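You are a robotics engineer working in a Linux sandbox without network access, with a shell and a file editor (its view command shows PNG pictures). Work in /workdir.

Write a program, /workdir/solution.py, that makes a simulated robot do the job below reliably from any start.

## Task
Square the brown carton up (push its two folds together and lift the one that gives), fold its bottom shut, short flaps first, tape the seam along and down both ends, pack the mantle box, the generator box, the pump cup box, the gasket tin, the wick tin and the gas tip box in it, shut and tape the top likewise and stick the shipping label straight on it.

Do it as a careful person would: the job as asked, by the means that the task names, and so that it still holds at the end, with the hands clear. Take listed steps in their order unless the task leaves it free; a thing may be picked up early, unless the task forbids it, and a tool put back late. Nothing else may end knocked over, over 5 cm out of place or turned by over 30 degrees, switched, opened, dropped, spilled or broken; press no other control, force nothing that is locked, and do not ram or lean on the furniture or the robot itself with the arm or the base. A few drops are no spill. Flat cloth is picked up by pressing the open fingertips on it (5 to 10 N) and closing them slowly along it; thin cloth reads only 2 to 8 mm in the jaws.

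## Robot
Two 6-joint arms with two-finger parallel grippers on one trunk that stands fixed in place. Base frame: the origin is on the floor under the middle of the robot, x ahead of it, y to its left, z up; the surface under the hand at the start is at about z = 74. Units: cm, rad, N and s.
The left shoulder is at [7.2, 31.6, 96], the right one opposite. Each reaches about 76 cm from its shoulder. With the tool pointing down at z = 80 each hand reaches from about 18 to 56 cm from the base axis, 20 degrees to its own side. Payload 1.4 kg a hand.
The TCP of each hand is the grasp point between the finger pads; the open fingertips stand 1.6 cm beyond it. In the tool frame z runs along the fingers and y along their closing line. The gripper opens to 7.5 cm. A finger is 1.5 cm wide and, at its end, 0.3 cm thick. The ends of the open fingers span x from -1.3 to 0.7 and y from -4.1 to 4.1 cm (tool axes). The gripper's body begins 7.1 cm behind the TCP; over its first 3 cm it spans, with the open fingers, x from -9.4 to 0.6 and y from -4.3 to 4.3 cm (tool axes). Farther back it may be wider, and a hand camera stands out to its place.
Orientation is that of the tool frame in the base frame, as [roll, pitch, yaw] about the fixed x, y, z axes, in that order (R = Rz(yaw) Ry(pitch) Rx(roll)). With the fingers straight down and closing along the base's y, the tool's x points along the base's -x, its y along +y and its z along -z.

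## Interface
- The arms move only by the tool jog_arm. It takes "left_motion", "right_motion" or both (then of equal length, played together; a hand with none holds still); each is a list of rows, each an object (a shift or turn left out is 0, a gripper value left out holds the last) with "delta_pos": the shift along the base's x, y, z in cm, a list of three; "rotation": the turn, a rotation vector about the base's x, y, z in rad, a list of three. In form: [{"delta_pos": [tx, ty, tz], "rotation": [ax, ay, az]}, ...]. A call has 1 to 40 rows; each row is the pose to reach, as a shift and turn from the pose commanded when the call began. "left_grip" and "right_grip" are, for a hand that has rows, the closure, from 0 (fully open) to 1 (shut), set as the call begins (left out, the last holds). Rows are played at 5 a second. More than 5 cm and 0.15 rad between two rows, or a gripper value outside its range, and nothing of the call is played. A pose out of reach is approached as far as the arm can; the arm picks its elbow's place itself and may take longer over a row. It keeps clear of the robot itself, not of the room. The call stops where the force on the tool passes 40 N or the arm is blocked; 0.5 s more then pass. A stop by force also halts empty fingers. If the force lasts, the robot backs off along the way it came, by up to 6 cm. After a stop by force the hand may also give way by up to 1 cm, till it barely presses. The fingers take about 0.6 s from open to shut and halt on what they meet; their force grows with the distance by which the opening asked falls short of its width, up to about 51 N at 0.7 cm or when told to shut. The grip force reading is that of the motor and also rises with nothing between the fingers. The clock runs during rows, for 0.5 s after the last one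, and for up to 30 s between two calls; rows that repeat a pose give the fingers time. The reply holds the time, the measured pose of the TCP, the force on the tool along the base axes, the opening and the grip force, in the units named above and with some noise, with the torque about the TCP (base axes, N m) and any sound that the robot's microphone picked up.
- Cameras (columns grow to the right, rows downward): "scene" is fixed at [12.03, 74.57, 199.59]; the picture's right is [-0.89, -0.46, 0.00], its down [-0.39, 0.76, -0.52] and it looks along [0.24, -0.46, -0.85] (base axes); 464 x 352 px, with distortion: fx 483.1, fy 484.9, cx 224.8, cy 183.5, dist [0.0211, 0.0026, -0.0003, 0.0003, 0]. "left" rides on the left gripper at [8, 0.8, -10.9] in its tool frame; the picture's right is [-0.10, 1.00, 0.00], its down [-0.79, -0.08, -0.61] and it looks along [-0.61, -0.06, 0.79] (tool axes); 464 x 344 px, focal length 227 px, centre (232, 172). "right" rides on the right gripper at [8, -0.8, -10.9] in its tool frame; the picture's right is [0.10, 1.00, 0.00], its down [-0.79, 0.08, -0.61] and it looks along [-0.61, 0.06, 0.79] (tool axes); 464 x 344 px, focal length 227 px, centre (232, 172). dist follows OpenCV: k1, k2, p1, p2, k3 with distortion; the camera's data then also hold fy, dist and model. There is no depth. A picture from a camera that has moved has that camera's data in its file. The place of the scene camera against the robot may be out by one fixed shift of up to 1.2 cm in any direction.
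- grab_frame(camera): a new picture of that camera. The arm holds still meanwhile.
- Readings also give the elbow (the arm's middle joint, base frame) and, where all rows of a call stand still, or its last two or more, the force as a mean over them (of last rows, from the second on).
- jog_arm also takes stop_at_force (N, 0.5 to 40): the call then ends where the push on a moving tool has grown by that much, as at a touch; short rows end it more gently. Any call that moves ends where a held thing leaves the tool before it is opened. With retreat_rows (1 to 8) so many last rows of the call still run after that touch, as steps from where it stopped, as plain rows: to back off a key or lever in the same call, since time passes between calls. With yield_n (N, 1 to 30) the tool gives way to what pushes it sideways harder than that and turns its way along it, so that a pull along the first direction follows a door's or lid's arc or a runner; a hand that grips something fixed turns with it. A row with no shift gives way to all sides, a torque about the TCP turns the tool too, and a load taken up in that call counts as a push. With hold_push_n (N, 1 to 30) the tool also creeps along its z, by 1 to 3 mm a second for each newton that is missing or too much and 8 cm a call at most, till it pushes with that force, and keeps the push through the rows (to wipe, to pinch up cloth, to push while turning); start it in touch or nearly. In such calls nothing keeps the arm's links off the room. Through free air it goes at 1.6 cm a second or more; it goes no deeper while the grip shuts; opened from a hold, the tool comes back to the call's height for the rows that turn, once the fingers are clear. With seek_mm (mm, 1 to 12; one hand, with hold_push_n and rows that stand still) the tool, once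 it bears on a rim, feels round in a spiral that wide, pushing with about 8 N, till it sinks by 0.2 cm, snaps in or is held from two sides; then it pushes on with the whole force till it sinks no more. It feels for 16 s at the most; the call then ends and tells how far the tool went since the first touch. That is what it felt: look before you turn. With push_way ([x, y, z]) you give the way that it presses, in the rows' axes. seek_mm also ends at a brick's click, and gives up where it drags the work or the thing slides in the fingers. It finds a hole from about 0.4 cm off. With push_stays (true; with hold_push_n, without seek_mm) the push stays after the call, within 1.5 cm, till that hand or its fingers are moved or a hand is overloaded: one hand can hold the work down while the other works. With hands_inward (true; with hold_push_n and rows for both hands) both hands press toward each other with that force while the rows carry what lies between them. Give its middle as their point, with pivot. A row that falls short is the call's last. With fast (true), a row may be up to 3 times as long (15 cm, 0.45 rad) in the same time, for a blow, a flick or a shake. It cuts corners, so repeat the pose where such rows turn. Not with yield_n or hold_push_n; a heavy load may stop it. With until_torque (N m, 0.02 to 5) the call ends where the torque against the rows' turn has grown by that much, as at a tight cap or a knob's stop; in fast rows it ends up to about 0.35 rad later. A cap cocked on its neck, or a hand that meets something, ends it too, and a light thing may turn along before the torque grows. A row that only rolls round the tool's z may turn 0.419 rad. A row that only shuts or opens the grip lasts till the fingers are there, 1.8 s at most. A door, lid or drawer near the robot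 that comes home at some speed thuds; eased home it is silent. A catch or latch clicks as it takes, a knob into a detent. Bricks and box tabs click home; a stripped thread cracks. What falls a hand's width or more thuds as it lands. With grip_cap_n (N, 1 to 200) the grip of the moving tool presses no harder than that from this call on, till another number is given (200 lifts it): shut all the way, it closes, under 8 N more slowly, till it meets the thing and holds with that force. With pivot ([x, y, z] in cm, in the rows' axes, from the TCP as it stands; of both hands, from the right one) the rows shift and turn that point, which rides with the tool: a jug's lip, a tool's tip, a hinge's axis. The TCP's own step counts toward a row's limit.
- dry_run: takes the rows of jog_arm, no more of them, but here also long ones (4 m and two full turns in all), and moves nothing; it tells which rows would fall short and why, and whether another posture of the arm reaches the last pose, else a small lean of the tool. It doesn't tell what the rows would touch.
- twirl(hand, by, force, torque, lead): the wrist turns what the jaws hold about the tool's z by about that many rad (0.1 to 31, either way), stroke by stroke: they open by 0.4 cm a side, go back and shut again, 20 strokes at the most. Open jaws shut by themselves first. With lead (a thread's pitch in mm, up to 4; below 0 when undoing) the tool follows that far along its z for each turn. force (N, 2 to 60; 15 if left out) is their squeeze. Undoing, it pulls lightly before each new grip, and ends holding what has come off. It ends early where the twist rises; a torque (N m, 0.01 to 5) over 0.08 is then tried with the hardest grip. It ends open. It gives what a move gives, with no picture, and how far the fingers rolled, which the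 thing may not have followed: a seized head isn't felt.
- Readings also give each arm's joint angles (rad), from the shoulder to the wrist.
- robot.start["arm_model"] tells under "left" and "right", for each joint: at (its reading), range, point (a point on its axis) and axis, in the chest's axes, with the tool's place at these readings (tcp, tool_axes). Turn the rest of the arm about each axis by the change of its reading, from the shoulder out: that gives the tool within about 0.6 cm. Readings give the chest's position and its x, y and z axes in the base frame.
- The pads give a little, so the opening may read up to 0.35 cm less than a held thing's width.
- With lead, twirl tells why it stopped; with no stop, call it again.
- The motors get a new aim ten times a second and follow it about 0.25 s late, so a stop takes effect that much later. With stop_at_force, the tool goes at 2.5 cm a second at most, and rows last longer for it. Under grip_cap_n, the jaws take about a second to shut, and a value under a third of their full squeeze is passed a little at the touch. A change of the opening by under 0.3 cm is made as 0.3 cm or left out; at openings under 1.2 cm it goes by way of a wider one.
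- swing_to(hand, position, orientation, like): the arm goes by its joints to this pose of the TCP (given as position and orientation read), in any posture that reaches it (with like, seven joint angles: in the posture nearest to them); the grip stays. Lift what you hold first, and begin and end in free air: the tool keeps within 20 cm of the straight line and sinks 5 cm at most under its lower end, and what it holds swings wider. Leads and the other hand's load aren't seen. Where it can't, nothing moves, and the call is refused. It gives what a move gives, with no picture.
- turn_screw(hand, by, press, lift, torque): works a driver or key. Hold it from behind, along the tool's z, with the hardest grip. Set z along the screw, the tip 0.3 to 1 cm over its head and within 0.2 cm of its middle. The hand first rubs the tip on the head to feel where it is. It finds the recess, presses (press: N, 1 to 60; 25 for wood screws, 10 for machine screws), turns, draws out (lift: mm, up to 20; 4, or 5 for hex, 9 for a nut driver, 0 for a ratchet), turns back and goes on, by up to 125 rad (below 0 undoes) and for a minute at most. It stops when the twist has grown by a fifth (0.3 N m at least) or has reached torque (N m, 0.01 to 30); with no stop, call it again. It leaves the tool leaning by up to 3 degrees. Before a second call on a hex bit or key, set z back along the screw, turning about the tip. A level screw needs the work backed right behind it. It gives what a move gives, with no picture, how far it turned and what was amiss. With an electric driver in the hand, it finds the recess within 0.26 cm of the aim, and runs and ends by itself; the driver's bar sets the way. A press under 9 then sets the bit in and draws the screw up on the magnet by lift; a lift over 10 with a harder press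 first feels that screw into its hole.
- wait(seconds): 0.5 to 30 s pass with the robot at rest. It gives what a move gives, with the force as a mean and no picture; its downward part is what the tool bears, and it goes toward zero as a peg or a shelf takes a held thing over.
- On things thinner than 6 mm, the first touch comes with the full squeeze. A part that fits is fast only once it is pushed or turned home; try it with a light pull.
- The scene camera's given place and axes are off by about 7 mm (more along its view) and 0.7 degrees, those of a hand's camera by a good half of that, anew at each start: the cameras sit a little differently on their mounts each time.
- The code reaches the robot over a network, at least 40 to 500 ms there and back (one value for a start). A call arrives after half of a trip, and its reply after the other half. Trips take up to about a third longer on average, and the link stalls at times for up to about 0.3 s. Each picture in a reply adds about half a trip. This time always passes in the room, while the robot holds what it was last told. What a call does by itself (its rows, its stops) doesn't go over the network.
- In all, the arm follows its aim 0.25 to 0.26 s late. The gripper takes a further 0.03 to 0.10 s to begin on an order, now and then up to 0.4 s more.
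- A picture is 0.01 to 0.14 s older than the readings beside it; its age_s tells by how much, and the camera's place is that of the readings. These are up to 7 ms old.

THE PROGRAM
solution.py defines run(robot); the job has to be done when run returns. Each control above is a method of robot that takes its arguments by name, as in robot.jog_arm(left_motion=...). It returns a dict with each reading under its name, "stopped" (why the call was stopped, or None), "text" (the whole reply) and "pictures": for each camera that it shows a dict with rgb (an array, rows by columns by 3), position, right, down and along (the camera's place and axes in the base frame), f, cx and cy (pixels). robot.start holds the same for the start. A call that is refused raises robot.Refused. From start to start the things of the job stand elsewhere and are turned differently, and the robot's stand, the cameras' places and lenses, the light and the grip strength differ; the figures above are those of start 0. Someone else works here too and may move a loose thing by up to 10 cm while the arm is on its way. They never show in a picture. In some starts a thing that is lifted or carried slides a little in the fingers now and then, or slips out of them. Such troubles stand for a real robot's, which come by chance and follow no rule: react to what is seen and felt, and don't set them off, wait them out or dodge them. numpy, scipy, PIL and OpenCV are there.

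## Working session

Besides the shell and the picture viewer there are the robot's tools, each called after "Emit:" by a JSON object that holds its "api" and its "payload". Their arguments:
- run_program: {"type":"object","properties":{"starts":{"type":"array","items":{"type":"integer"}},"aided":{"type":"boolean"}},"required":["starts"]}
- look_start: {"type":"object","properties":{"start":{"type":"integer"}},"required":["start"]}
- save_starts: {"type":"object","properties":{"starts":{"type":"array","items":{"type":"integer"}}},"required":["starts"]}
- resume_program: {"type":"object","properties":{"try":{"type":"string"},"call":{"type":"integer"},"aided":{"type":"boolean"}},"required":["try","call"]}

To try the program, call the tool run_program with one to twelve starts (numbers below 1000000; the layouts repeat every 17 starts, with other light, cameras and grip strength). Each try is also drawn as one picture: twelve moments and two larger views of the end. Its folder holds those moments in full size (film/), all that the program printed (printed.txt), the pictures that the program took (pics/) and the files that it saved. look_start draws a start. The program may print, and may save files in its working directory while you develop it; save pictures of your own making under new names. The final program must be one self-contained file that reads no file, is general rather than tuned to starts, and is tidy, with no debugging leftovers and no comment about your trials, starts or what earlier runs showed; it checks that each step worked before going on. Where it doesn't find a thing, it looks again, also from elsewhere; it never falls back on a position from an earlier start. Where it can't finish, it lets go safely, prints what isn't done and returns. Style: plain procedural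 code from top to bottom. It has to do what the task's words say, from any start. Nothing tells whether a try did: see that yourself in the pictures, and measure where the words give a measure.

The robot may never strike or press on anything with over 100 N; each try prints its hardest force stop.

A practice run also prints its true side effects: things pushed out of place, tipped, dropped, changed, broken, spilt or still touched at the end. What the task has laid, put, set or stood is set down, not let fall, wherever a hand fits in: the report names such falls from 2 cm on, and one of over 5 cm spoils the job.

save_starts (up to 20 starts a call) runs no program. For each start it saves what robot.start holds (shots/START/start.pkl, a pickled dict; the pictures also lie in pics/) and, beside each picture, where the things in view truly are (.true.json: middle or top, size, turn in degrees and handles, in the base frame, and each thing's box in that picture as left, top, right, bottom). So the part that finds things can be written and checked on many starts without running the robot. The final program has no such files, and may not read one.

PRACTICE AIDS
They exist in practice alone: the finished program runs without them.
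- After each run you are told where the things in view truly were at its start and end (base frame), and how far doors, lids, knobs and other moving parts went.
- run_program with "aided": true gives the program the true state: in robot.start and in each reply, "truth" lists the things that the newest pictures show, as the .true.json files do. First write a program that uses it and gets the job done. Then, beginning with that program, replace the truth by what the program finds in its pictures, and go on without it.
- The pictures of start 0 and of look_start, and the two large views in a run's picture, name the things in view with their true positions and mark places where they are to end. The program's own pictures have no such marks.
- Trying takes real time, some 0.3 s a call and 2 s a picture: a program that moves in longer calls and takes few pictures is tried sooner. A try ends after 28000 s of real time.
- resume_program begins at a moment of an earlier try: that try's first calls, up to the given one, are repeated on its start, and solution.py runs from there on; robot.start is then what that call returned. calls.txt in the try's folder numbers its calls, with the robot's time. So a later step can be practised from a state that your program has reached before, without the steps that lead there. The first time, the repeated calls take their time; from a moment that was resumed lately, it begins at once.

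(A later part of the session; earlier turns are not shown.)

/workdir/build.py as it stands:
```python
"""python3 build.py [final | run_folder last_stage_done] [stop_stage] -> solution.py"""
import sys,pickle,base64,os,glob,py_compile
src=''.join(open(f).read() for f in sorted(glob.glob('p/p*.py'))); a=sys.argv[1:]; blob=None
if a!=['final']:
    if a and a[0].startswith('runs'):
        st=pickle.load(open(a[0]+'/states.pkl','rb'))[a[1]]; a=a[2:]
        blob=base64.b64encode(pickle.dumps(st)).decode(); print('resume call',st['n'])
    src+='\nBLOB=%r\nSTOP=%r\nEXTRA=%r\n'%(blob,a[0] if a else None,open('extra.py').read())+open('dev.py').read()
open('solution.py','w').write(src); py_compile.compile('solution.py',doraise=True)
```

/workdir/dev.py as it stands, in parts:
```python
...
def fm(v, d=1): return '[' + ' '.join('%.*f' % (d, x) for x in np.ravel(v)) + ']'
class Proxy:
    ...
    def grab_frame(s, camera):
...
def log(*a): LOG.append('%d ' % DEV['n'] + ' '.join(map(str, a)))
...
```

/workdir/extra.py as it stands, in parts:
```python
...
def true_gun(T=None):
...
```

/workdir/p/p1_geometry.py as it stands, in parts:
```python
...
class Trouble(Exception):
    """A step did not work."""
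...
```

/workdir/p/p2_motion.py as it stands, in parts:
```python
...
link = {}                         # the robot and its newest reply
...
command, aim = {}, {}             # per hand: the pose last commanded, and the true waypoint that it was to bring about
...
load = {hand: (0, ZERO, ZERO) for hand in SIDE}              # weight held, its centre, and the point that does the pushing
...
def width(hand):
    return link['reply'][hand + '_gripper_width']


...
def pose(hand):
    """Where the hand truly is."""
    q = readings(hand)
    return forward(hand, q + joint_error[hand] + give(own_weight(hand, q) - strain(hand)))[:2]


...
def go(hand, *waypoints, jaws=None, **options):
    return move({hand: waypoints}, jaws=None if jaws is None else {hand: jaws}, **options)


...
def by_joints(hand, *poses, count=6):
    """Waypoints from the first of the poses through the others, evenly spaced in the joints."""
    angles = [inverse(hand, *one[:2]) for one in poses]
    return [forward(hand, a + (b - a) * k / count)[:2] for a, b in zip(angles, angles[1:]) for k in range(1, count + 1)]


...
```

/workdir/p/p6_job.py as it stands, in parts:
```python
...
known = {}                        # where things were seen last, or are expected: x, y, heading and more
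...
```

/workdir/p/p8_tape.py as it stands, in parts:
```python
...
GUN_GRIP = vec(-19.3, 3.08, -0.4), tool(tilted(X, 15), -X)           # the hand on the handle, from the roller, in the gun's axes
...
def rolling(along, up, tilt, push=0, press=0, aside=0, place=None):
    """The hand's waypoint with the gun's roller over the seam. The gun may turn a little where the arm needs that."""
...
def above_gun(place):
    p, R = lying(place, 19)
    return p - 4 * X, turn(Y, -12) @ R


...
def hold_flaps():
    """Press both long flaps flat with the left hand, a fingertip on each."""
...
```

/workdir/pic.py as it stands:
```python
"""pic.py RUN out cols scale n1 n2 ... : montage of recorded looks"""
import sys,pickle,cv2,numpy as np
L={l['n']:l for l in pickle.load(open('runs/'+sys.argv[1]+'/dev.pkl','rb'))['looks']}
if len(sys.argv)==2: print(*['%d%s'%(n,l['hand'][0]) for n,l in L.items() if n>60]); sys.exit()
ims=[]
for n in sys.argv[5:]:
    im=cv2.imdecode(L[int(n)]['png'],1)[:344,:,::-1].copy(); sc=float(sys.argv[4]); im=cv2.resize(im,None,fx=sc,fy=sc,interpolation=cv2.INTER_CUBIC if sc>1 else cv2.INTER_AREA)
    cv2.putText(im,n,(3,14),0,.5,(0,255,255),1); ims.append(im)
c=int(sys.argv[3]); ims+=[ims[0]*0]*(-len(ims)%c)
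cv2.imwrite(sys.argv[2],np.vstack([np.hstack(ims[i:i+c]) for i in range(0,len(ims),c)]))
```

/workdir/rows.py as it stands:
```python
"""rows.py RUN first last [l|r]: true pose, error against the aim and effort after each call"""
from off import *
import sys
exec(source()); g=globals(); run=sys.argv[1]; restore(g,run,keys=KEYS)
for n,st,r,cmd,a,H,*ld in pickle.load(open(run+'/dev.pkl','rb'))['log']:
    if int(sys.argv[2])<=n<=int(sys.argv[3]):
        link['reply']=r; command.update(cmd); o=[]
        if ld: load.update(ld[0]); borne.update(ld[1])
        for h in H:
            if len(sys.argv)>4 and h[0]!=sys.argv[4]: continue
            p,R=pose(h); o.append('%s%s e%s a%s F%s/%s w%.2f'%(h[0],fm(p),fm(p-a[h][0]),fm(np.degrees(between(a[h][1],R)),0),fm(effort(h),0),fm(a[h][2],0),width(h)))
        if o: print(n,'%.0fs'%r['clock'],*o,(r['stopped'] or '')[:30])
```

Emit:
{"api": "run_program", "payload": {"starts": [11,12,13,14,15,16], "aided": true}}

```text
start 11: the program ran to its end; ended at 1384 s after 572 calls; force stops 0; side effects: none; picture: runs/140_start11/film.png
truly, at the start (base frame, cm): brown carton middle [39.3, 12.0, 74.2], turned -90.0 degrees; mantle box middle [55.1, 34.8, 76.7], turned -161.0 degrees; brown carton inside top [34.9, 12.0, 81.8], turned -90.0 degrees; generator box middle [46.9, 54.6, 76.4], turned -161.0 degrees; pump cup box middle [45.3, 31.0, 76.6], turned -157.0 degrees; gasket tin middle [51.8, 44.7, 76.4], turned -161.0 degrees; wick tin middle [41.5, 40.8, 76.8], turned -157.0 degrees; gas tip box middle [36.6, 50.7, 76.5], turned -156.0 degrees; shipping label middle [47.4, -41.4, 82.7], turned -89.0 degrees; brown carton back bottom flap middle [30.3, -3.0, 75.1], turned to 0.0 degrees (shut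 90.0, open 0.0); brown carton front bottom flap middle [30.4, 12.0, 74.2], turned to 0.0 degrees (shut 90.0, open 0.0); brown carton left bottom flap middle [30.9, 15.5, 74.8], turned to 0.0 degrees (shut 90.0, open 0.0); brown carton back wall middle [39.2, -3.0, 75.1], turned to 178.0 degrees (shut 90.0, open 0.0); brown carton left wall middle [39.4, 15.5, 74.8], turned to 2.0 degrees (shut 90.0, open 0.0); brown carton back top flap middle [48.1, -3.1, 75.1], turned to 0.0 degrees (shut 90.0, open 0.0); brown carton front top flap middle [48.2, 11.9, 74.2], turned to 0.0 degrees (shut 90.0, open 0.0)
truly, at the end (base frame, cm): brown carton middle [44.3, 0.1, 79.2], turned 11.0 degrees; shipping label middle [45.1, -4.0, 84.6], turned -80.0 degrees; brown carton left top flap middle [38.6, -8.8, 83.7], turned to 92.6 degrees (shut 90.0, open 0.0); brown carton back top flap middle [46.7, -11.2, 84.3], turned to 90.0 degrees (shut 90.0, open 0.0); brown carton left wall middle [34.9, -9.6, 79.2], turned to 89.3 degrees (shut 90.0, open 0.0); red tape gun middle [47.6, -26.0, 78.1], turned 1.0 degrees; brown carton back wall middle [47.4, -15.0, 79.2], turned to 90.7 degrees (shut 90.0, open 0.0); packing tool board middle [47.7, -32.9, 74.6], turned -88.0 degrees; label feeder middle [50.0, -41.4, 78.9], turned -88.0 degrees; brown carton front top flap middle [45.0, -3.7, 84.3], turned to 90.3 degrees (shut 90.0, open 0.0); order board middle [46.5, 43.2, 74.6], turned -159.0 degrees; brown carton right top flap middle [53.1, -6.1, 83.9], turned to 90.0 degrees (shut 90.0, open 0.0); brown carton right wall middle [56.8, -5.3, 79.2], turned to 89.3 degrees (shut 90.0, open 0.0)
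truly, parts that move: brown carton back bottom flap turns from 90 (shut) to 0 (open) degrees: 0 at the start, -11.8 to 90.3 on the way, 89.8 at the end; brown carton front bottom flap turns from 90 (shut) to 0 (open) degrees: 0 at the start, -1 to 90.3 on the way, 90 at the end; brown carton left bottom flap turns from 90 (shut) to 0 (open) degrees: 0 at the start, 0 to 165.5 on the way, 89.7 at the end; brown carton back wall turns from 90 (shut) to 0 (open) degrees: 178 at the start, 45 to 178 on the way, 90.7 at the end; brown carton left wall turns from 90 (shut) to 0 (open) degrees: 2 at the start, 2 to 135 on the way, 89.3 at the end; brown carton back top flap turns from 90 (shut) to 0 (open) degrees: 0 at the start, -1.2 to 90.3 on the way, 90 at the end; brown carton front top flap turns from 90 (shut) to 0 (open) degrees: 0 at the start, -1 to 90.3 on the way, 90.3 at the end; brown carton left top flap turns from 90 (shut) to 0 (open) degrees: 0 at the start, -1.5 to 162.8 on the way, 92.6 at the end
DONE 566 1372.3

start 12: the program ran to its end; ended at 1295 s after 463 calls; force stops 0; side effects: none; picture: runs/140_start12/film.png
truly, at the start (base frame, cm): brown carton middle [48.1, 15.7, 74.2], turned -61.0 degrees; mantle box middle [52.2, 62.1, 76.7], turned -33.0 degrees; brown carton inside top [44.3, 13.5, 81.8], turned -61.0 degrees; generator box middle [41.5, 43.4, 76.4], turned -33.0 degrees; pump cup box middle [61.2, 56.7, 76.6], turned -29.0 degrees; gasket tin middle [46.3, 53.3, 76.4], turned -33.0 degrees; wick tin middle [55.8, 47.7, 76.8], turned -29.0 degrees; gas tip box middle [51.0, 37.7, 76.5], turned -28.0 degrees; shipping label middle [50.8, -36.5, 82.7], turned -86.0 degrees; brown carton left bottom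 flap middle [39.0, 14.6, 74.8], turned to 0.0 degrees (shut 90.0, open 0.0); brown carton front bottom flap middle [40.4, 11.3, 74.2], turned to 0.0 degrees (shut 90.0, open 0.0); brown carton back bottom flap middle [47.7, -1.8, 75.1], turned to 0.0 degrees (shut 90.0, open 0.0); brown carton left wall middle [46.4, 18.7, 74.8], turned to 2.0 degrees (shut 90.0, open 0.0); brown carton back wall middle [55.5, 2.6, 75.1], turned to 178.0 degrees (shut 90.0, open 0.0); brown carton left top flap middle [53.8, 22.9, 74.8], turned to 0.0 degrees (shut 90.0, open 0.0); red tape gun middle [49.1, -21.1, 78.1], turned 4.0 degrees
truly, at the end (base frame, cm): brown carton middle [40.2, 6.7, 79.2], turned 15.0 degrees; shipping label middle [41.1, 2.7, 84.5], turned -76.0 degrees; brown carton left top flap middle [35.0, -2.7, 83.9], turned to 90.0 degrees (shut 90.0, open 0.0); brown carton back top flap middle [43.0, -4.5, 84.3], turned to 90.0 degrees (shut 90.0, open 0.0); brown carton front top flap middle [41.2, 3.1, 84.3], turned to 90.3 degrees (shut 90.0, open 0.0); red tape gun middle [49.8, -21.2, 78.1], turned 4.0 degrees; brown carton back wall middle [44.0, -8.1, 79.2], turned to 89.2 degrees (shut 90.0, open 0.0); label feeder middle [53.4, -36.3, 78.9], turned -86.0 degrees; brown carton left wall middle [31.3, -3.6, 79.2], turned to 90.8 degrees (shut 90.0, open 0.0); packing tool board middle [50.7, -28.0, 74.6], turned -86.0 degrees; order board middle [50.8, 50.1, 74.6], turned -31.0 degrees
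truly, parts that move: brown carton left bottom flap turns from 90 (shut) to 0 (open) degrees: 0 at the start, 0 to 172 on the way, 89.7 at the end; brown carton front bottom flap turns from 90 (shut) to 0 (open) degrees: 0 at the start, -0.3 to 90.4 on the way, 90 at the end; brown carton back bottom flap turns from 90 (shut) to 0 (open) degrees: 0 at the start, -12.7 to 90.4 on the way, 90 at the end; brown carton left wall turns from 90 (shut) to 0 (open) degrees: 2 at the start, 2 to 135 on the way, 90.8 at the end; brown carton back wall turns from 90 (shut) to 0 (open) degrees: 178 at the start, 45 to 178 on the way, 89.2 at the end; brown carton left top flap turns from 90 (shut) to 0 (open) degrees: 0 at the start, -1.5 to 163.6 on the way, 90 at the end; brown carton front top flap turns from 90 (shut) to 0 (open) degrees: 0 at the start, -1.7 to 90.3 on the way, 90.3 at the end; brown carton back top flap turns from 90 (shut) to 0 (open) degrees: 0 at the start, -1.6 to 90.3 on the way, 90 at the end
DONE 457 1281.5

start 13: the program ran to its end; ended at 2032 s after 803 calls; force stops 0; side effects: none; picture: runs/140_start13/film.png
truly, at the start (base frame, cm): brown carton middle [50.5, 2.5, 74.2], turned -98.0 degrees; mantle box middle [62.1, 28.3, 76.7], turned -161.0 degrees; brown carton inside top [46.0, 3.1, 81.8], turned -98.0 degrees; generator box middle [53.9, 48.1, 76.4], turned -161.0 degrees; pump cup box middle [52.3, 24.5, 76.6], turned -157.0 degrees; gasket tin middle [58.8, 38.2, 76.4], turned -161.0 degrees; wick tin middle [48.5, 34.3, 76.8], turned -157.0 degrees; gas tip box middle [43.6, 44.2, 76.5], turned -156.0 degrees; shipping label middle [50.7, -50.2, 82.7], turned -86.0 degrees; brown carton back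 bottom flap middle [39.6, -11.2, 75.1], turned to 0.0 degrees (shut 90.0, open 0.0); brown carton front bottom flap middle [41.6, 3.7, 74.2], turned to 0.0 degrees (shut 90.0, open 0.0); brown carton left bottom flap middle [42.5, 7.1, 74.8], turned to 0.0 degrees (shut 90.0, open 0.0); brown carton back wall middle [48.4, -12.4, 75.1], turned to 178.0 degrees (shut 90.0, open 0.0); copper reserve cap middle [42.5, 61.2, 76.1], turned -90.0 degrees; brown carton left wall middle [50.9, 6.0, 74.8], turned to 2.0 degrees (shut 90.0, open 0.0); black outer flame cap middle [51.0, 61.2, 76.4], turned -90.0 degrees
truly, at the end (base frame, cm): brown carton middle [45.2, 6.8, 79.2], turned 6.0 degrees; shipping label middle [50.7, -50.2, 82.7], turned -86.0 degrees; brown carton left top flap middle [38.6, -1.6, 83.8], turned to 91.8 degrees (shut 90.0, open 0.0); brown carton back top flap middle [46.3, -4.7, 84.3], turned to 90.3 degrees (shut 90.0, open 0.0); brown carton front top flap middle [45.6, 3.0, 84.3], turned to 90.2 degrees (shut 90.0, open 0.0); brown carton back wall middle [46.7, -8.5, 79.2], turned to 90.0 degrees (shut 90.0, open 0.0); brown carton left wall middle [34.8, -2.0, 79.2], turned to 90.0 degrees (shut 90.0, open 0.0); packing tool board middle [50.7, -41.7, 74.6], turned -86.0 degrees; order board middle [53.5, 36.7, 74.6], turned -159.0 degrees; label feeder middle [53.3, -50.0, 78.9], turned -86.0 degrees; brown carton right top flap middle [53.3, -0.1, 83.9], turned to 90.0 degrees (shut 90.0, open 0.0)
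truly, parts that move: brown carton back bottom flap turns from 90 (shut) to 0 (open) degrees: 0 at the start, -10.8 to 90.3 on the way, 90 at the end; brown carton front bottom flap turns from 90 (shut) to 0 (open) degrees: 0 at the start, -0.4 to 90.3 on the way, 90 at the end; brown carton left bottom flap turns from 90 (shut) to 0 (open) degrees: 0 at the start, 0 to 168.6 on the way, 89.7 at the end; brown carton back wall turns from 90 (shut) to 0 (open) degrees: 178 at the start, 45 to 178 on the way, 90 at the end; brown carton left wall turns from 90 (shut) to 0 (open) degrees: 2 at the start, 2 to 135 on the way, 90 at the end; brown carton back top flap turns from 90 (shut) to 0 (open) degrees: 0 at the start, -1.2 to 90.4 on the way, 90.3 at the end; brown carton right bottom flap turns from 90 (shut) to 0 (open) degrees: -0 at the start, -1.8 to 164.6 on the way, 89.7 at the end; brown carton left top flap turns from 90 (shut) to 0 (open) degrees: 0 at the start, -1.5 to 163.1 on the way, 91.8 at the end
FAILED tape_seam2 797 Trouble('the tape gun is not to be seen') see_gun:1333 < w:5 < take_gun:1350 < tape_seam:1498

start 14: the program ran to its end; ended at 1225 s after 454 calls; force stops 0; side effects: none; picture: runs/140_start14/film.png
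truly, at the start (base frame, cm): mantle box middle [47.7, 54.4, 76.7], turned -23.0 degrees; brown carton inside top [41.0, 11.0, 81.8], turned -95.0 degrees; generator box middle [40.4, 34.1, 76.4], turned -23.0 degrees; pump cup box middle [57.5, 50.6, 76.6], turned -19.0 degrees; gasket tin middle [43.4, 44.8, 76.4], turned -23.0 degrees; wick tin middle [53.7, 40.8, 76.8], turned -19.0 degrees; gas tip box middle [50.7, 30.2, 76.5], turned -18.0 degrees; shipping label middle [49.1, -43.0, 82.7], turned -91.0 degrees; brown carton back bottom flap middle [35.3, -3.6, 75.1], turned to 0.0 degrees (shut 90.0, open 0.0); brown carton front bottom flap middle [36.6, 11.4, 74.2], turned to 0.0 degrees (shut 90.0, open 0.0); brown carton left bottom flap middle [37.3, 14.8, 74.8], turned to 0.0 degrees (shut 90.0, open 0.0); brown carton back wall middle [44.1, -4.4, 75.1], turned to 178.0 degrees (shut 90.0, open 0.0); brown carton left wall middle [45.8, 14.1, 74.8], turned to 2.0 degrees (shut 90.0, open 0.0); brown carton back top flap middle [53.0, -5.1, 75.1], turned to 0.0 degrees (shut 90.0, open 0.0); brown carton front top flap middle [54.3, 9.8, 74.2], turned to 0.0 degrees (shut 90.0, open 0.0); brown carton left top flap middle [54.2, 13.3, 74.8], turned to 0.0 degrees (shut 90.0, open 0.0)
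truly, at the end (base frame, cm): brown carton middle [43.4, 1.9, 79.2], turned 11.0 degrees; shipping label middle [44.1, -2.2, 84.5], turned -80.0 degrees; brown carton left top flap middle [37.6, -7.1, 83.9], turned to 90.0 degrees (shut 90.0, open 0.0); brown carton back top flap middle [45.5, -9.4, 84.3], turned to 90.0 degrees (shut 90.0, open 0.0); brown carton left wall middle [33.8, -7.8, 79.2], turned to 90.5 degrees (shut 90.0, open 0.0); brown carton back wall middle [46.3, -13.2, 79.2], turned to 89.5 degrees (shut 90.0, open 0.0); red tape gun middle [49.5, -27.6, 78.1], turned -1.0 degrees; packing tool board middle [49.8, -34.5, 74.6], turned -91.0 degrees; brown carton front top flap middle [44.1, -1.8, 84.3], turned to 90.3 degrees (shut 90.0, open 0.0); label feeder middle [51.7, -43.1, 78.9], turned -91.0 degrees; order board middle [48.4, 42.3, 74.6], turned -21.0 degrees
truly, parts that move: brown carton back bottom flap turns from 90 (shut) to 0 (open) degrees: 0 at the start, -11.6 to 90.3 on the way, 89.9 at the end; brown carton front bottom flap turns from 90 (shut) to 0 (open) degrees: 0 at the start, -1.5 to 90.3 on the way, 90 at the end; brown carton left bottom flap turns from 90 (shut) to 0 (open) degrees: 0 at the start, 0 to 165.6 on the way, 89.8 at the end; brown carton back wall turns from 90 (shut) to 0 (open) degrees: 178 at the start, 45 to 178 on the way, 89.5 at the end; brown carton left wall turns from 90 (shut) to 0 (open) degrees: 2 at the start, 2 to 135 on the way, 90.5 at the end; brown carton back top flap turns from 90 (shut) to 0 (open) degrees: 0 at the start, -1.3 to 90.3 on the way, 90 at the end; brown carton front top flap turns from 90 (shut) to 0 (open) degrees: 0 at the start, -0.6 to 90.3 on the way, 90.3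 at the end; brown carton left top flap turns from 90 (shut) to 0 (open) degrees: 0 at the start, -1.5 to 164.5 on the way, 90 at the end
DONE 448 1211.8

start 15: the program ran to its end; ended at 1325 s after 477 calls; force stops 0; side effects: none; picture: runs/140_start15/film.png
truly, at the start (base frame, cm): brown carton middle [47.0, 9.8, 74.2], turned -90.0 degrees; mantle box middle [51.4, 33.1, 76.7], turned 177.0 degrees; brown carton inside top [42.5, 9.8, 81.8], turned -90.0 degrees; generator box middle [51.1, 54.6, 76.4], turned 178.0 degrees; pump cup box middle [40.9, 33.2, 76.6], turned -178.0 degrees; gasket tin middle [52.0, 43.6, 76.4], turned 177.0 degrees; wick tin middle [41.0, 43.7, 76.8], turned -178.0 degrees; gas tip box middle [40.1, 54.7, 76.5], turned -178.0 degrees; shipping label middle [51.0, -41.5, 82.7], turned -90.0 degrees; brown carton back bottom flap middle [38.1, -5.2, 75.1], turned to 0.0 degrees (shut 90.0, open 0.0); brown carton front bottom flap middle [38.1, 9.8, 74.2], turned to 0.0 degrees (shut 90.0, open 0.0); brown carton left bottom flap middle [38.5, 13.3, 74.8], turned to 0.0 degrees (shut 90.0, open 0.0); brown carton back wall middle [47.0, -5.2, 75.1], turned to 178.0 degrees (shut 90.0, open 0.0); brown carton left wall middle [47.0, 13.3, 74.8], turned to 2.0 degrees (shut 90.0, open 0.0); brown carton back top flap middle [55.9, -5.2, 75.1], turned to 0.0 degrees (shut 90.0, open 0.0); copper reserve cap middle [42.5, 71.2, 76.1], turned -90.0 degrees
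truly, at the end (base frame, cm): brown carton middle [44.8, 2.7, 79.2], turned 12.0 degrees; shipping label middle [45.8, -1.2, 84.5], turned -80.0 degrees; brown carton left top flap middle [39.1, -6.2, 83.9], turned to 90.0 degrees (shut 90.0, open 0.0); brown carton back top flap middle [47.2, -8.6, 84.3], turned to 90.0 degrees (shut 90.0, open 0.0); brown carton left wall middle [35.4, -7.0, 79.2], turned to 89.5 degrees (shut 90.0, open 0.0); brown carton back wall middle [47.9, -12.3, 79.2], turned to 90.5 degrees (shut 90.0, open 0.0); red tape gun middle [51.0, -26.0, 78.1], turned -1.0 degrees; packing tool board middle [51.5, -33.0, 74.6], turned -90.0 degrees; order board middle [46.5, 44.1, 74.6], turned 179.0 degrees; brown carton front top flap middle [45.5, -1.0, 84.3], turned to 90.3 degrees (shut 90.0, open 0.0); label feeder middle [53.6, -41.5, 78.9], turned -90.0 degrees
truly, parts that move: brown carton back bottom flap turns from 90 (shut) to 0 (open) degrees: 0 at the start, -11.9 to 90.5 on the way, 90 at the end; brown carton front bottom flap turns from 90 (shut) to 0 (open) degrees: 0 at the start, -0.9 to 90.5 on the way, 90 at the end; brown carton left bottom flap turns from 90 (shut) to 0 (open) degrees: 0 at the start, 0 to 172 on the way, 89.9 at the end; brown carton back wall turns from 90 (shut) to 0 (open) degrees: 178 at the start, 45 to 178 on the way, 90.5 at the end; brown carton left wall turns from 90 (shut) to 0 (open) degrees: 2 at the start, 2 to 135 on the way, 89.5 at the end; brown carton back top flap turns from 90 (shut) to 0 (open) degrees: 0 at the start, -1.2 to 90.3 on the way, 90 at the end; brown carton right bottom flap turns from 90 (shut) to 0 (open) degrees: -0 at the start, -1.5 to 163.1 on the way, 89.7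 at the end; brown carton left top flap turns from 90 (shut) to 0 (open) degrees: 0 at the start, -1.4 to 163.7 on the way, 90 at the end
DONE 471 1310.8

start 16: the program ran to its end; ended at 1303 s after 502 calls; force stops 0; side effects: none; picture: runs/140_start16/film.png
truly, at the start (base frame, cm): brown carton middle [40.2, -0.7, 74.2], turned -91.0 degrees; mantle box middle [56.8, 30.3, 76.7], turned -96.0 degrees; brown carton inside top [35.7, -0.7, 81.8], turned -91.0 degrees; generator box middle [35.3, 31.3, 76.4], turned -96.0 degrees; pump cup box middle [56.0, 19.8, 76.6], turned -92.0 degrees; gasket tin middle [46.3, 31.5, 76.4], turned -96.0 degrees; wick tin middle [45.6, 20.5, 76.8], turned -92.0 degrees; gas tip box middle [34.5, 20.3, 76.5], turned -91.0 degrees; brown carton back bottom flap middle [31.0, -15.6, 75.1], turned to 0.0 degrees (shut 90.0, open 0.0); brown carton front bottom flap middle [31.3, -0.6, 74.2], turned to 0.0 degrees (shut 90.0, open 0.0); brown carton left bottom flap middle [31.7, 2.9, 74.8], turned to 0.0 degrees (shut 90.0, open 0.0); order board middle [45.5, 26.0, 74.6], turned -94.0 degrees; brown carton back wall middle [39.9, -15.7, 75.1], turned to 178.0 degrees (shut 90.0, open 0.0); brown carton left wall middle [40.2, 2.8, 74.8], turned to 2.0 degrees (shut 90.0, open 0.0); brown carton back top flap middle [48.8, -15.9, 75.1], turned to 0.0 degrees (shut 90.0, open 0.0); brown carton left top flap middle [48.7, 2.6, 74.8], turned to 0.0 degrees (shut 90.0, open 0.0)
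truly, at the end (base frame, cm): brown carton middle [43.5, 1.7, 79.2], turned 8.0 degrees; pump cup box middle [44.1, -8.7, 78.3], turned -171.0 degrees; gas tip box middle [49.2, -8.8, 76.8], turned -173.0 degrees; shipping label middle [41.4, -51.7, 82.7], turned -92.0 degrees; red tape gun middle [28.8, -23.0, 78.3], turned 0.0 degrees; brown carton back top flap middle [45.3, -10.6, 86.7], turned to 51.9 degrees (shut 90.0, open 0.0); brown carton left top flap middle [37.3, -7.0, 84.1], turned to 87.4 degrees (shut 90.0, open 0.0); brown carton left wall middle [33.5, -7.5, 79.2], turned to 89.7 degrees (shut 90.0, open 0.0); brown carton back wall middle [45.7, -13.5, 79.2], turned to 90.3 degrees (shut 90.0, open 0.0); order board middle [45.5, 26.0, 74.6], turned -94.0 degrees; packing tool board middle [42.2, -43.2, 74.6], turned -92.0 degrees; brown carton front top flap middle [43.9, -1.3, 86.7], turned to 51.8 degrees (shut 90.0, open 0.0); label feeder middle [44.0, -51.8, 78.9], turned -92.0 degrees; brown carton right top flap middle [51.9, -4.9, 84.1], turned to 87.2 degrees (shut 90.0, open 0.0); black outer flame cap middle [41.0, 61.2, 76.4], turned -90.0 degrees
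truly, parts that move: brown carton back bottom flap turns from 90 (shut) to 0 (open) degrees: 0 at the start, -11.5 to 90.3 on the way, 90 at the end; brown carton front bottom flap turns from 90 (shut) to 0 (open) degrees: 0 at the start, -0.6 to 90.3 on the way, 90 at the end; brown carton left bottom flap turns from 90 (shut) to 0 (open) degrees: 0 at the start, 0 to 164 on the way, 89.7 at the end; brown carton back wall turns from 90 (shut) to 0 (open) degrees: 178 at the start, 45 to 178 on the way, 90.3 at the end; brown carton left wall turns from 90 (shut) to 0 (open) degrees: 2 at the start, 2 to 135 on the way, 89.7 at the end; brown carton back top flap turns from 90 (shut) to 0 (open) degrees: 0 at the start, -1.4 to 90.3 on the way, 51.9 at the end; brown carton left top flap turns from 90 (shut) to 0 (open) degrees: 0 at the start, -1.7 to 165.2 on the way, 87.4 at the end; brown carton front top flap turns from 90 (shut) to 0 (open) degrees: 0 at the start, -1.8 to 90.3 on the way, 51.8 at the end
FAILED tape_seam2 496 Trouble('the tape gun is not to be seen') see_gun:1333 < w:5 < take_gun:1350 < tape_seam:1498
```

```bash
cd /workdir; ./lc.sh 140 0 '^(!|FAIL|tape|label (end|score)|> lead|> slide|> draw|gun at|breadth|--)' | cut -c1-2600
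```

```text
== 11 SURVEY LAY_OUT HOOK_FLAP SQUARE_UP STAND_UP TRUE_UP >leadleft:1,right:3 FOLD_FLAPS >leadright:3 TAPE_SEAM gun at [60.6 -30.4 1.5] 0.63 [60.5 -30.5 78.1] breadth 86.8 0.0 breadth 85.1 -0.3 tape [64 52 51 51 53 45 44 28 28] TURN_OVER PACK FOLD_FLAPS2 >leadleft:2 >leadright:3 >leadright:3 >leadright:3 TAPE_SEAM2 gun at [60.8 -30.2 1.7] 0.64 [60.8 -30.6 78.1] breadth 86.6 -0.0 breadth 90.8 0.8 tape [68 53 50 49 51 42 39 22 21] TAKE_LABEL STICK_LABEL label end ([45.1, -4.0, 84.6], -80.0, 0, [84.5, 84.7]) [-0.1 3.5 -1.0] CHECK_LABEL label score 0.77
== 12 SURVEY LAY_OUT HOOK_FLAP SQUARE_UP STAND_UP TRUE_UP >leadleft:1,right:3 FOLD_FLAPS 117:! stopped in row 3 (right hand): the held thing left the tool; the commanded pose is now the measured one >leadright:3 TAPE_SEAM gun at [63.5 -24.9 4.1] 0.60 [63.6 -25.0 78.1] breadth 83.5 0.0 breadth 82.4 -0.2 tape [57 53 51 50 47 39 37 24 23] TURN_OVER PACK FOLD_FLAPS2 >leadleft:2 >leadright:3 TAPE_SEAM2 gun at [64.3 -25.1 3.5] 0.61 [64.3 -25.2 78.1] breadth 82.0 -0.3 breadth 82.2 0.0 tape [55 53 49 47 45 37 36 30 24] TAKE_LABEL STICK_LABEL label end ([41.1, 2.7, 84.5], -76.0, 0, [84.5, 84.5]) [-0.1 3.6 -1.0] CHECK_LABEL label score 0.71
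== 13 SURVEY LAY_OUT HOOK_FLAP SQUARE_UP STAND_UP TRUE_UP >leadleft:1,right:3 FOLD_FLAPS >leadright:3 TAPE_SEAM gun at [63.5 -38.4 3.7] 0.61 [63.6 -38.7 78.1] breadth 82.2 0.0 breadth 82.1 -0.0 tape [72 59 58 57 60 51 49 11 19] >draw gun at [64.1 -38.9 2.8] 0.62 [64.1 -39.1 78.1] breadth 85.8 0.7 breadth 85.8 0.0 tape [77 59 58 57 59 49 47 19 19] TURN_OVER PACK FOLD_FLAPS2 >leadleft:2 392:! stopped in row 2 (right hand): the held thing left the tool; the commanded pose is now the measured one >leadright:3 >leadright:3 TAPE_SEAM2 gun at [64.3 -38.8 3.3] 0.62 [64.2 -39.1 78.1] breadth 82.1 -0.7 breadth 81.7 -0.1 512:!  heard: snap, rip, rip tape [60 59 55 55 57 46 43 19 14] >draw gun at [64.1 -39.1 2.8] 0.62 [64.1 -39.4 78.1] breadth 80.5 -0.3 breadth 80.4 -0.0 tape [60 60 56 54 56 43 43 23 14] >draw gun at [63.9 -39.0 2.6] 0.62 [63.9 -39.2 78.1] breadth 83.1 0.5 breadth 82.9 -0.0 tape [60 59 56 54 56 41 43 19 7] >draw >draw >draw >draw gun at [64.1 -38.8 3.2] 0.62 [64.0 -39.1 78.1] breadth 83.4 0.1 727:! stopped in row 36 (right hand): the held thing left the tool; the commanded pose is now the measured one heard: thud breadth 1.0 -70.8 >draw >draw >draw >draw FAILED Trouble('the tape gun is not to be seen')
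== 14 SURVEY LAY_OUT HOOK_FLAP SQUARE_UP STAND_UP TRUE_UP >leadleft:1,right:3 FOLD_FLAPS >leadright:3 TAPE_SEAM gun at [62.7 -32.5 -1.1] 0.66 [62.9 -32.6 78.1] breadth 89.6 0.0 breadth 88.5 -0.2 tape [72 61 60 61 64 52 48 24 26] TURN_OVER PACK FOLD_FLAPS2 >leadleft:2 TAPE_SEAM2 gun at [62.8 -32.5 -1.1] 0.65 [62.9 -32.6 78.1] breadth 89.3 -0.0 breadth 88.2 -0.2 tape [73 62 59 55 61 47 45 27 20] TAKE_LABEL STICK_LABEL label end ([44.1, -2.2, 84.5], -80.0, 0, [84.5, 84.6]) [-0.0 3.5 -1.0] CHECK_LABEL label score 0.76
== 15 SURVEY LAY_OUT HOOK_FLAP SQUARE_UP STAND_UP TRUE_UP >leadleft:1,right:3 FOLD_FLAPS 117:! stopped in row 3 (right hand): the held thing left the tool; the commanded pose is now the measured one >leadright:3 TAPE_SEAM gun at [64.5 -30.5 0.2] 0.62 [64.6 -30.8 78.1] breadth 85.0 0.0 breadth 84.0 -0.2 tape [67 63 62 59 59 52 46 30 31] TURN_OVER PACK FOLD_FLAPS2 >leadleft:2 >leadright:3 TAPE_SEAM2 gun at [65.1 -30.7 -0.6] 0.62 [65.2 -31.2 78.1] breadth 88.2 0.6 breadth 86.8 -0.3 tape [64 64 59 57 55 42 40 28 24] TAKE_LABEL STICK_LABEL label end ([45.8, -1.2, 84.5], -80.0, 0, [84.5, 84.6]) [0.1 3.6 -2.0] CHECK_LABEL label score 0.73
== 16 SURVEY LAY_OUT HOOK_FLAP SQUARE_UP STAND_UP TRUE_UP >leadleft:1,right:3 FOLD_FLAPS >leadright:3 TAPE_SEAM gun at [55.4 -41.3 -1.9] 0.63 [55.3 -41.4 78.1] breadth 91.1 0.0 breadth 89.9 -0.2 tape [62 60 58 56 60 43 41 15 13] >draw >slide_to[40.-6.12.] gun at [56.3 -41.9 -3.4] 0.62 [56.2 -42.0 78.1] breadth 89.8 -0.2 breadth 100.9 1.9 260:!  right hand out of reach, approached as far as the arm can: row 1 (row 1: the arm can't take that pose from this posture; short  262:! realign tape [61 59 57 56 59 45 44 15 15] TURN_OVER PACK FOLD_FLAPS2 >leadleft:2 402:! stopped in row 3 (right hand): the held thing left the tool; the commanded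 pose is now the measured one 420:! stopped in row 3 (right hand): the held thing left the tool; the commanded pose is now the measured one >leadright:3 TAPE_SEAM2 gun at [57.6 -42.3 -3.7] 0.62 [57.5 -42.5 78.1] breadth 87.9 -0.3 468:! stopped in row 15 (right hand): the held thing left the tool; the commanded pose is now the measured one breadth 1.0 -71.6 484:!  right hand out of reach, approached as far as the arm can: row 1 (row 1: the arm can't take that pose from this posture; short  486:! realign FAILED Trouble('the tape gun is not to be seen')
```

```bash
cd /workdir; ./lc.sh 140_start16 455 . ; python3 pic.py 140_start16; python3 rows.py runs/140_start16 461 470 r;  ./lc.sh 140_start13 715 . ; python3 rows.py runs/140_start13 718 729 r
```

```text
== 16 breadth 87.9 -0.3 held 0.36 468:! stopped in row 15 (right hand): the held thing left the tool; the commanded pose is now the measured one breadth 1.0 -71.6 
  gun [12.7 -5.2 5.0] est [7.2 3.6 -1.4] -8 true [-2.5 -17.2 -9.1] 79 side -7 skew -7/1 F [-1 -0 -4] [44.7 -6.1] [9 0 89 89 81 82] heard heard 484:!  right hand out of reach, approached as far as the arm can: row 1 (row 1: the arm can't take that pose from this posture; short  486:! realign 490:[44.4 -5.9] [7 2 90 90 46 67] 0.27 true [44.6 -5.9] [8 0 87 87 52 52] z79.2 FAILED Trouble('the tape gun is not to be seen')
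69l 70r 78l 79r 85l 86r 92l 93r 108l 109r 124l 125r 133l 134r 140l 141r 147l 148r 150r 152r 158r 167r 169s 170r 173s 174r 178s 179r 194l 195r 197l 199l 201l 202r 212l 213r 219l 220r 222r 224r 229r 238r 240s 241r 244s 245r 249s 250r 265l 266r 268l 270l 278l 279r 288l 289r 291l 297l 302l 303r 305l 311l 316l 317r 319l 321l 323l 333l 334r 336l 346l 347r 349l 359l 360r 362l 372l 373r 381l 382r 388l 389r 395l 396r 411l 412r 427l 428r 436l 437r 443l 444r 450l 451r 453r 455r 461r 469r 472s 473r 489l 490r 492r 494r 496r
462 1210s r[39.9 -38.4 88.7] e[0.5 -0.4 -0.0] a[-1 -1 -0] F[-2 0 1]/[0 0 0] w2.18 
468 1224s r[43.0 -33.0 99.2] e[-13.3 -29.4 -3.3] a[-67 -78 17] F[183 25 -98]/[0 0 0] w0.00 stopped in row 15 (right hand)
470 1233s r[53.4 -12.3 102.3] e[-4.2 -9.9 3.4] a[-18 -37 5] F[1 -0 -5]/[-6 -1 0] w0.00 
== 13 breadth 83.4 0.1 held 0.42 727:! stopped in row 36 (right hand): the held thing left the tool; the commanded pose is now the measured one heard: thud breadth 1.0 -70.8 
  gun [12.7 -5.2 5.0] est [9.6 4.4 -2.5] 5 true [38.3 -12.8 -6.8] 2 side -85 skew 24/9 F [-1 0 -5] [46.3 -0.3] [3 -0 90 92 90 90] heard heard 747:[46.0 -0.4] [5 -0 90 90 74 70] 0.26 true [46.2 -0.9] [5 -0 90 92 90 90] z79.2 >draw held 0.34 758:[46.1 -1.1] [5 0 90 90 72 74] 0.28 true [46.2 -1.4] [6 -0 90 92 90 90] z79.2 >draw held 0.42 769:[46.1 -1.5] [6 1 90 90 72 74] 0.29 true [46.2 -2.0] [7 -0 90 92 90 90] z79.2 >draw held 0.36 780:[46.0 -0.3] [3 1 90 90 74 71] 0.27 true [46.1 -0.6] [5 -0 90 92 90 90] z79.2 >draw held 0.33 791:[45.9 -0.4] [4 1 90 90 73 72] 0.28 true [46.0 -0.8] [6 -0 90 92 90 90] z79.2 FAILED Trouble('the tape gun is not to be seen')
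718 1833s r[45.2 -36.7 77.7] e[-0.2 0.1 -0.0] a[0 1 -0] F[1 -0 -3]/[0 0 0] w6.00 
719 1835s r[45.0 -36.7 77.4] e[-0.4 0.0 -0.3] a[0 1 -0] F[1 -0 -2]/[0 0 0] w2.17 
721 1839s r[45.6 -37.0 88.3] e[0.2 -0.3 -0.4] a[-1 -0 0] F[-3 0 2]/[0 0 0] w2.17 
727 1857s r[49.9 -14.6 107.4] e[-8.6 -16.4 4.9] a[2 -45 -10] F[12 12 -18]/[0 0 0] w0.00 stopped in row 36 (right hand)
729 1866s r[58.8 1.0 104.1] e[-1.1 -1.9 5.2] a[5 -15 2] F[0 0 -5]/[-6 -0 0] w0.00 
```

View /workdir/runs/140_start16/film.png

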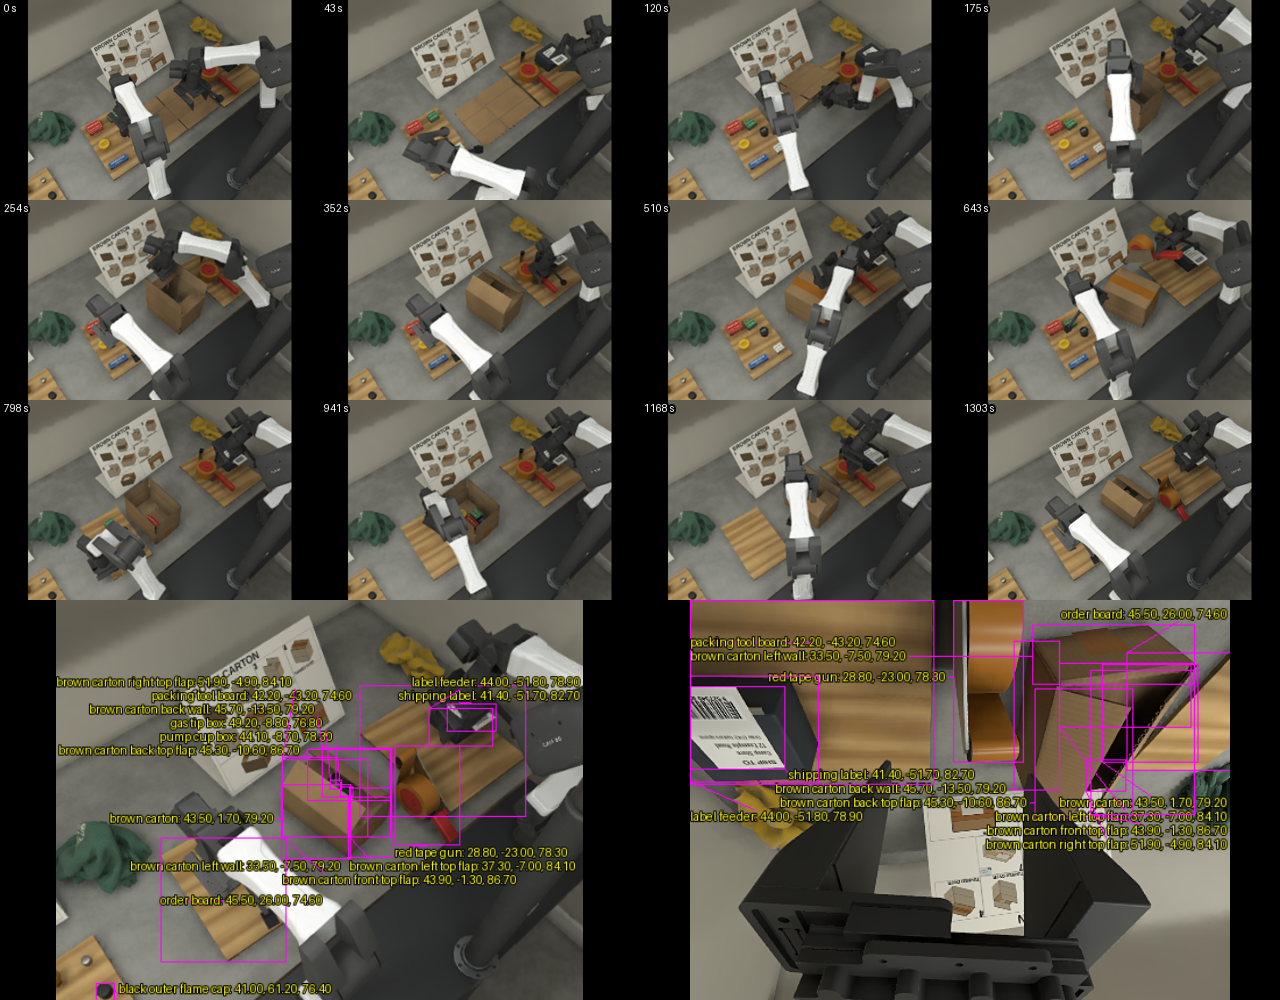

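```bash
cd /workdir; python3 - <<'E'
import pickle
for run,ns in (('140_start16',(460,462,467,468)),('140_start13',(719,721,726,727)),('140_start14',range(150,165))):
    L=pickle.load(open('runs/%s/dev.pkl'%run,'rb'))['log']
    for l in L:
        if l[0] in ns: print(run,l[0],l[2]['clock'],l[2]['right_gripper_width'],l[2]['right_gripper_force'],l[2]['right_position'],l[2]['right_orientation'],l[2]['stopped'] and l[2]['text'][-330:].replace('\n',' | '))
E
cat >> extra.py <<'E'

def inhand(tag=''):
    link['robot'].grab_frame(camera='right'); g = true_gun(); p, R = pose('right'); o, a = GUN_GRIP; G = R @ a.T
    log('inhand', tag, 'z%.0f up%.2f' % (p[2], G[2, 1]), g and fm((g[0] - p) @ G + o), g and fm(57 * g[1] @ G[:, 1:], 0), 'w%.2f F%.0f' % (width('right'), link['reply']['right_gripper_force']))
def lay_tape(aside):
    inhand('lifted')
    hold_flaps()
    known['seam'] = known['carton'][:3]
    inhand('held')
    route = [rolling(16, 6.5, 55, aside=-19), rolling(15, 2.5, 28, aside=-10), rolling(15, -1.5, 16)]
    for k, w in enumerate(by_joints('right', aim['right'], above_gun(known['gun']), *route)):
        if not go('right', w, step=2): break
        inhand(k)
    raise Trouble('end')
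E
python3 build.py runs/140_start16 fold_flaps2 tape_seam2
```

```text
140_start16 460 1205.7 2.18 54.0 [39.79, -38.72, 77.79] [-3.124, 0.335, 3.058] None
140_start16 462 1209.8 2.18 53.8 [39.88, -38.86, 88.77] [-3.114, 0.351, 3.058] None
140_start16 467 1219.9 2.18 54.4 [39.97, -38.9, 88.91] [-3.114, 0.354, 3.058] None
140_start16 468 1223.9 0.0 42.0 [43.41, -30.79, 100.34] [2.426, 0.517, 2.63] 0.552, 0.976, 0.227] | right_elbow: [7.7, -30.49, 122.4] | right joints allow a turn about the tool's z of: [1.92, -2.269] | chest position: [-0.02, 0.01, 96.0] | chest axes: [[1.0, 0.0, 0.0001], [0.0, 1.0, 0.0], [-0.0001, 0.0, 1.0]] | stopped in row 15 (right hand): the held thing left the tool; the commanded pose is now the measured one
140_start13 719 1835.2 2.17 50.1 [45.08, -37.26, 77.69] [-3.115, 0.303, -3.098] None
140_start13 721 1839.2 2.17 50.1 [45.7, -37.5, 88.78] [-3.102, 0.33, -3.091] None
140_start13 726 1848.8 2.17 50.0 [45.77, -37.54, 88.9] [-3.101, 0.333, -3.091] None
140_start13 727 1857.0 0.0 34.3 [49.06, -14.47, 108.01] [1.675, -0.464, 2.775] 0.295, 1.724] | right_elbow: [17.61, -30.4, 120.6] | right joints allow a turn about the tool's z of: [0.349, -3.84] | chest position: [-0.02, -0.02, 96.0] | chest axes: [[1.0, 0.0, 0.0], [0.0, 1.0, 0.0], [0.0, 0.0, 1.0]] | heard: thud | stopped in row 36 (right hand): the held thing left the tool; the commanded pose is now the measured one
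140_start14 151 361.6 7.47 0.1 [41.16, -29.26, 86.99] [-3.131, 0.564, 3.119] None
140_start14 153 363.7 5.97 0.0 [43.47, -29.17, 81.7] [-3.13, 0.314, 3.122] None
140_start14 154 366.2 5.97 0.0 [43.74, -29.26, 77.56] [-3.128, 0.288, 3.122] None
140_start14 155 367.4 5.97 0.1 [44.25, -29.2, 77.83] [-3.129, 0.304, 3.126] None
140_start14 156 369.8 2.19 50.9 [44.28, -29.21, 77.85] [-3.133, 0.304, 3.126] None
140_start14 158 374.1 2.19 50.9 [44.48, -29.19, 88.95] [-3.133, 0.321, 3.127] None
140_start14 159 377.7 2.19 50.9 [44.5, -29.2, 88.99] [-3.133, 0.323, 3.127] None
140_start14 160 378.9 2.19 51.1 [44.49, -29.19, 89.01] [-3.133, 0.323, 3.127] None
140_start14 161 381.6 2.19 51.0 [44.51, -29.19, 89.03] [-3.133, 0.325, 3.127] None
140_start14 162 383.2 2.19 51.2 [44.52, -29.19, 89.05] [-3.133, 0.325, 3.127] None
140_start14 163 384.9 2.19 51.2 [44.52, -29.2, 89.07] [-3.133, 0.325, 3.127] None
140_start14 164 393.7 2.19 51.1 [49.33, -12.04, 113.74] [1.951, -1.011, 2.803] None
resume call 451
```

Emit:
{"api": "resume_program", "payload": {"try": "runs/140_start16", "call": 451, "aided": true}}

```text
start 16: the program ran to its end; ended at 1228 s after 31 calls; force stops 0; side effects: or carton back top is still touched; or carton front top is still touched; picture: runs/141_start16/film.png
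truly, at the start (base frame, cm): brown carton middle [40.2, -0.7, 74.2], turned -91.0 degrees; mantle box middle [56.8, 30.3, 76.7], turned -96.0 degrees; brown carton inside top [35.7, -0.7, 81.8], turned -91.0 degrees; generator box middle [35.3, 31.3, 76.4], turned -96.0 degrees; pump cup box middle [56.0, 19.8, 76.6], turned -92.0 degrees; gasket tin middle [46.3, 31.5, 76.4], turned -96.0 degrees; wick tin middle [45.6, 20.5, 76.8], turned -92.0 degrees; gas tip box middle [34.5, 20.3, 76.5], turned -91.0 degrees; brown carton back bottom flap middle [31.0, -15.6, 75.1], turned to 0.0 degrees (shut 90.0, open 0.0); brown carton front bottom flap middle [31.3, -0.6, 74.2], turned to 0.0 degrees (shut 90.0, open 0.0); brown carton left bottom flap middle [31.7, 2.9, 74.8], turned to 0.0 degrees (shut 90.0, open 0.0); order board middle [45.5, 26.0, 74.6], turned -94.0 degrees; brown carton back wall middle [39.9, -15.7, 75.1], turned to 178.0 degrees (shut 90.0, open 0.0); brown carton left wall middle [40.2, 2.8, 74.8], turned to 2.0 degrees (shut 90.0, open 0.0); brown carton back top flap middle [48.8, -15.9, 75.1], turned to 0.0 degrees (shut 90.0, open 0.0); brown carton left top flap middle [48.7, 2.6, 74.8], turned to 0.0 degrees (shut 90.0, open 0.0)
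truly, at the end (base frame, cm): brown carton middle [43.5, 1.3, 79.2], turned 8.0 degrees; mantle box middle [42.4, -4.4, 76.1], turned -173.0 degrees; brown carton inside top [44.6, -6.3, 74.8], turned 8.0 degrees; generator box middle [42.4, -9.3, 75.8], turned -171.0 degrees; pump cup box middle [44.2, -9.1, 78.3], turned -171.0 degrees; gasket tin middle [49.3, -2.7, 75.9], turned -85.0 degrees; wick tin middle [44.7, -3.7, 79.0], turned -99.0 degrees; gas tip box middle [49.2, -9.2, 76.8], turned -172.0 degrees; shipping label middle [41.4, -51.7, 82.7], turned -92.0 degrees; brown carton front top flap middle [44.1, -2.4, 84.8], turned to 82.7 degrees (shut 90.0, open 0.0); brown carton back top flap middle [45.2, -10.1, 84.7], turned to 83.7 degrees (shut 90.0, open 0.0); brown carton left top flap middle [37.3, -7.3, 84.0], turned to 89.3 degrees (shut 90.0, open 0.0); brown carton back wall middle [45.7, -13.9, 79.2], turned to 90.3 degrees (shut 90.0, open 0.0); brown carton left wall middle [33.6, -7.8, 79.2], turned to 89.7 degrees (shut 90.0, open 0.0); brown carton front bottom flap middle [44.1, -2.4, 74.2], turned to 90.0 degrees (shut 90.0, open 0.0); brown carton left bottom flap middle [37.3, -7.3, 74.5], turned to 89.7 degrees (shut 90.0, open 0.0)
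truly, parts that move: brown carton back bottom flap turns from 90 (shut) to 0 (open) degrees: 0 at the start, -11.5 to 90.3 on the way, 90 at the end; brown carton front bottom flap turns from 90 (shut) to 0 (open) degrees: 0 at the start, -0.6 to 90.3 on the way, 90 at the end; brown carton left bottom flap turns from 90 (shut) to 0 (open) degrees: 0 at the start, 0 to 164 on the way, 89.7 at the end; brown carton back wall turns from 90 (shut) to 0 (open) degrees: 178 at the start, 45 to 178 on the way, 90.3 at the end; brown carton left wall turns from 90 (shut) to 0 (open) degrees: 2 at the start, 2 to 135 on the way, 89.7 at the end; brown carton back top flap turns from 90 (shut) to 0 (open) degrees: 0 at the start, -1.4 to 90.3 on the way, 83.7 at the end; brown carton left top flap turns from 90 (shut) to 0 (open) degrees: 0 at the start, -1.7 to 165.2 on the way, 89.3 at the end; brown carton front top flap turns from 90 (shut) to 0 (open) degrees: 0 at the start, -1.8 to 90.3 on the way, 82.7 at the end
FAILED tape_seam2 482 Trouble('end') lay_tape:85 < tape_seam:1499
```

```bash
cd /workdir; grep -E 'inhand|!' runs/141_start16/log.txt; python3 pic.py 141_start16
```

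```text
463 inhand lifted z89 up-0.02 [-0.6 -0.4 -0.4] [-1 -1] w2.18 F54
469 inhand held z89 up-0.02 [-0.5 -0.4 -0.3] [-1 -1] w2.18 F54
471 inhand 0 z90 up-0.01 [-0.6 -0.1 -1.0] [-0 -4] w2.18 F54
473 inhand 1 z92 up-0.01 [-0.8 -0.2 -1.4] [-0 -5] w2.18 F54
475 inhand 2 z93 up-0.01 [-0.9 -0.1 -1.8] [-0 -7] w2.18 F53
477 inhand 3 z95 up-0.01 [-0.8 -0.4 -0.9] [-1 -2] w2.18 F54
479 inhand 4 z96 up-0.01 [-0.9 -0.3 -1.0] [-0 -2] w2.18 F54
481 inhand 5 z97 up-0.01 None None w2.37 F2
482 ! stopped in row 1 (right hand): the held thing left the tool; the commanded pose is now the measured one 
453r 455r 461r 463r 469r 471r 473r 475r 477r 479r 481r
```

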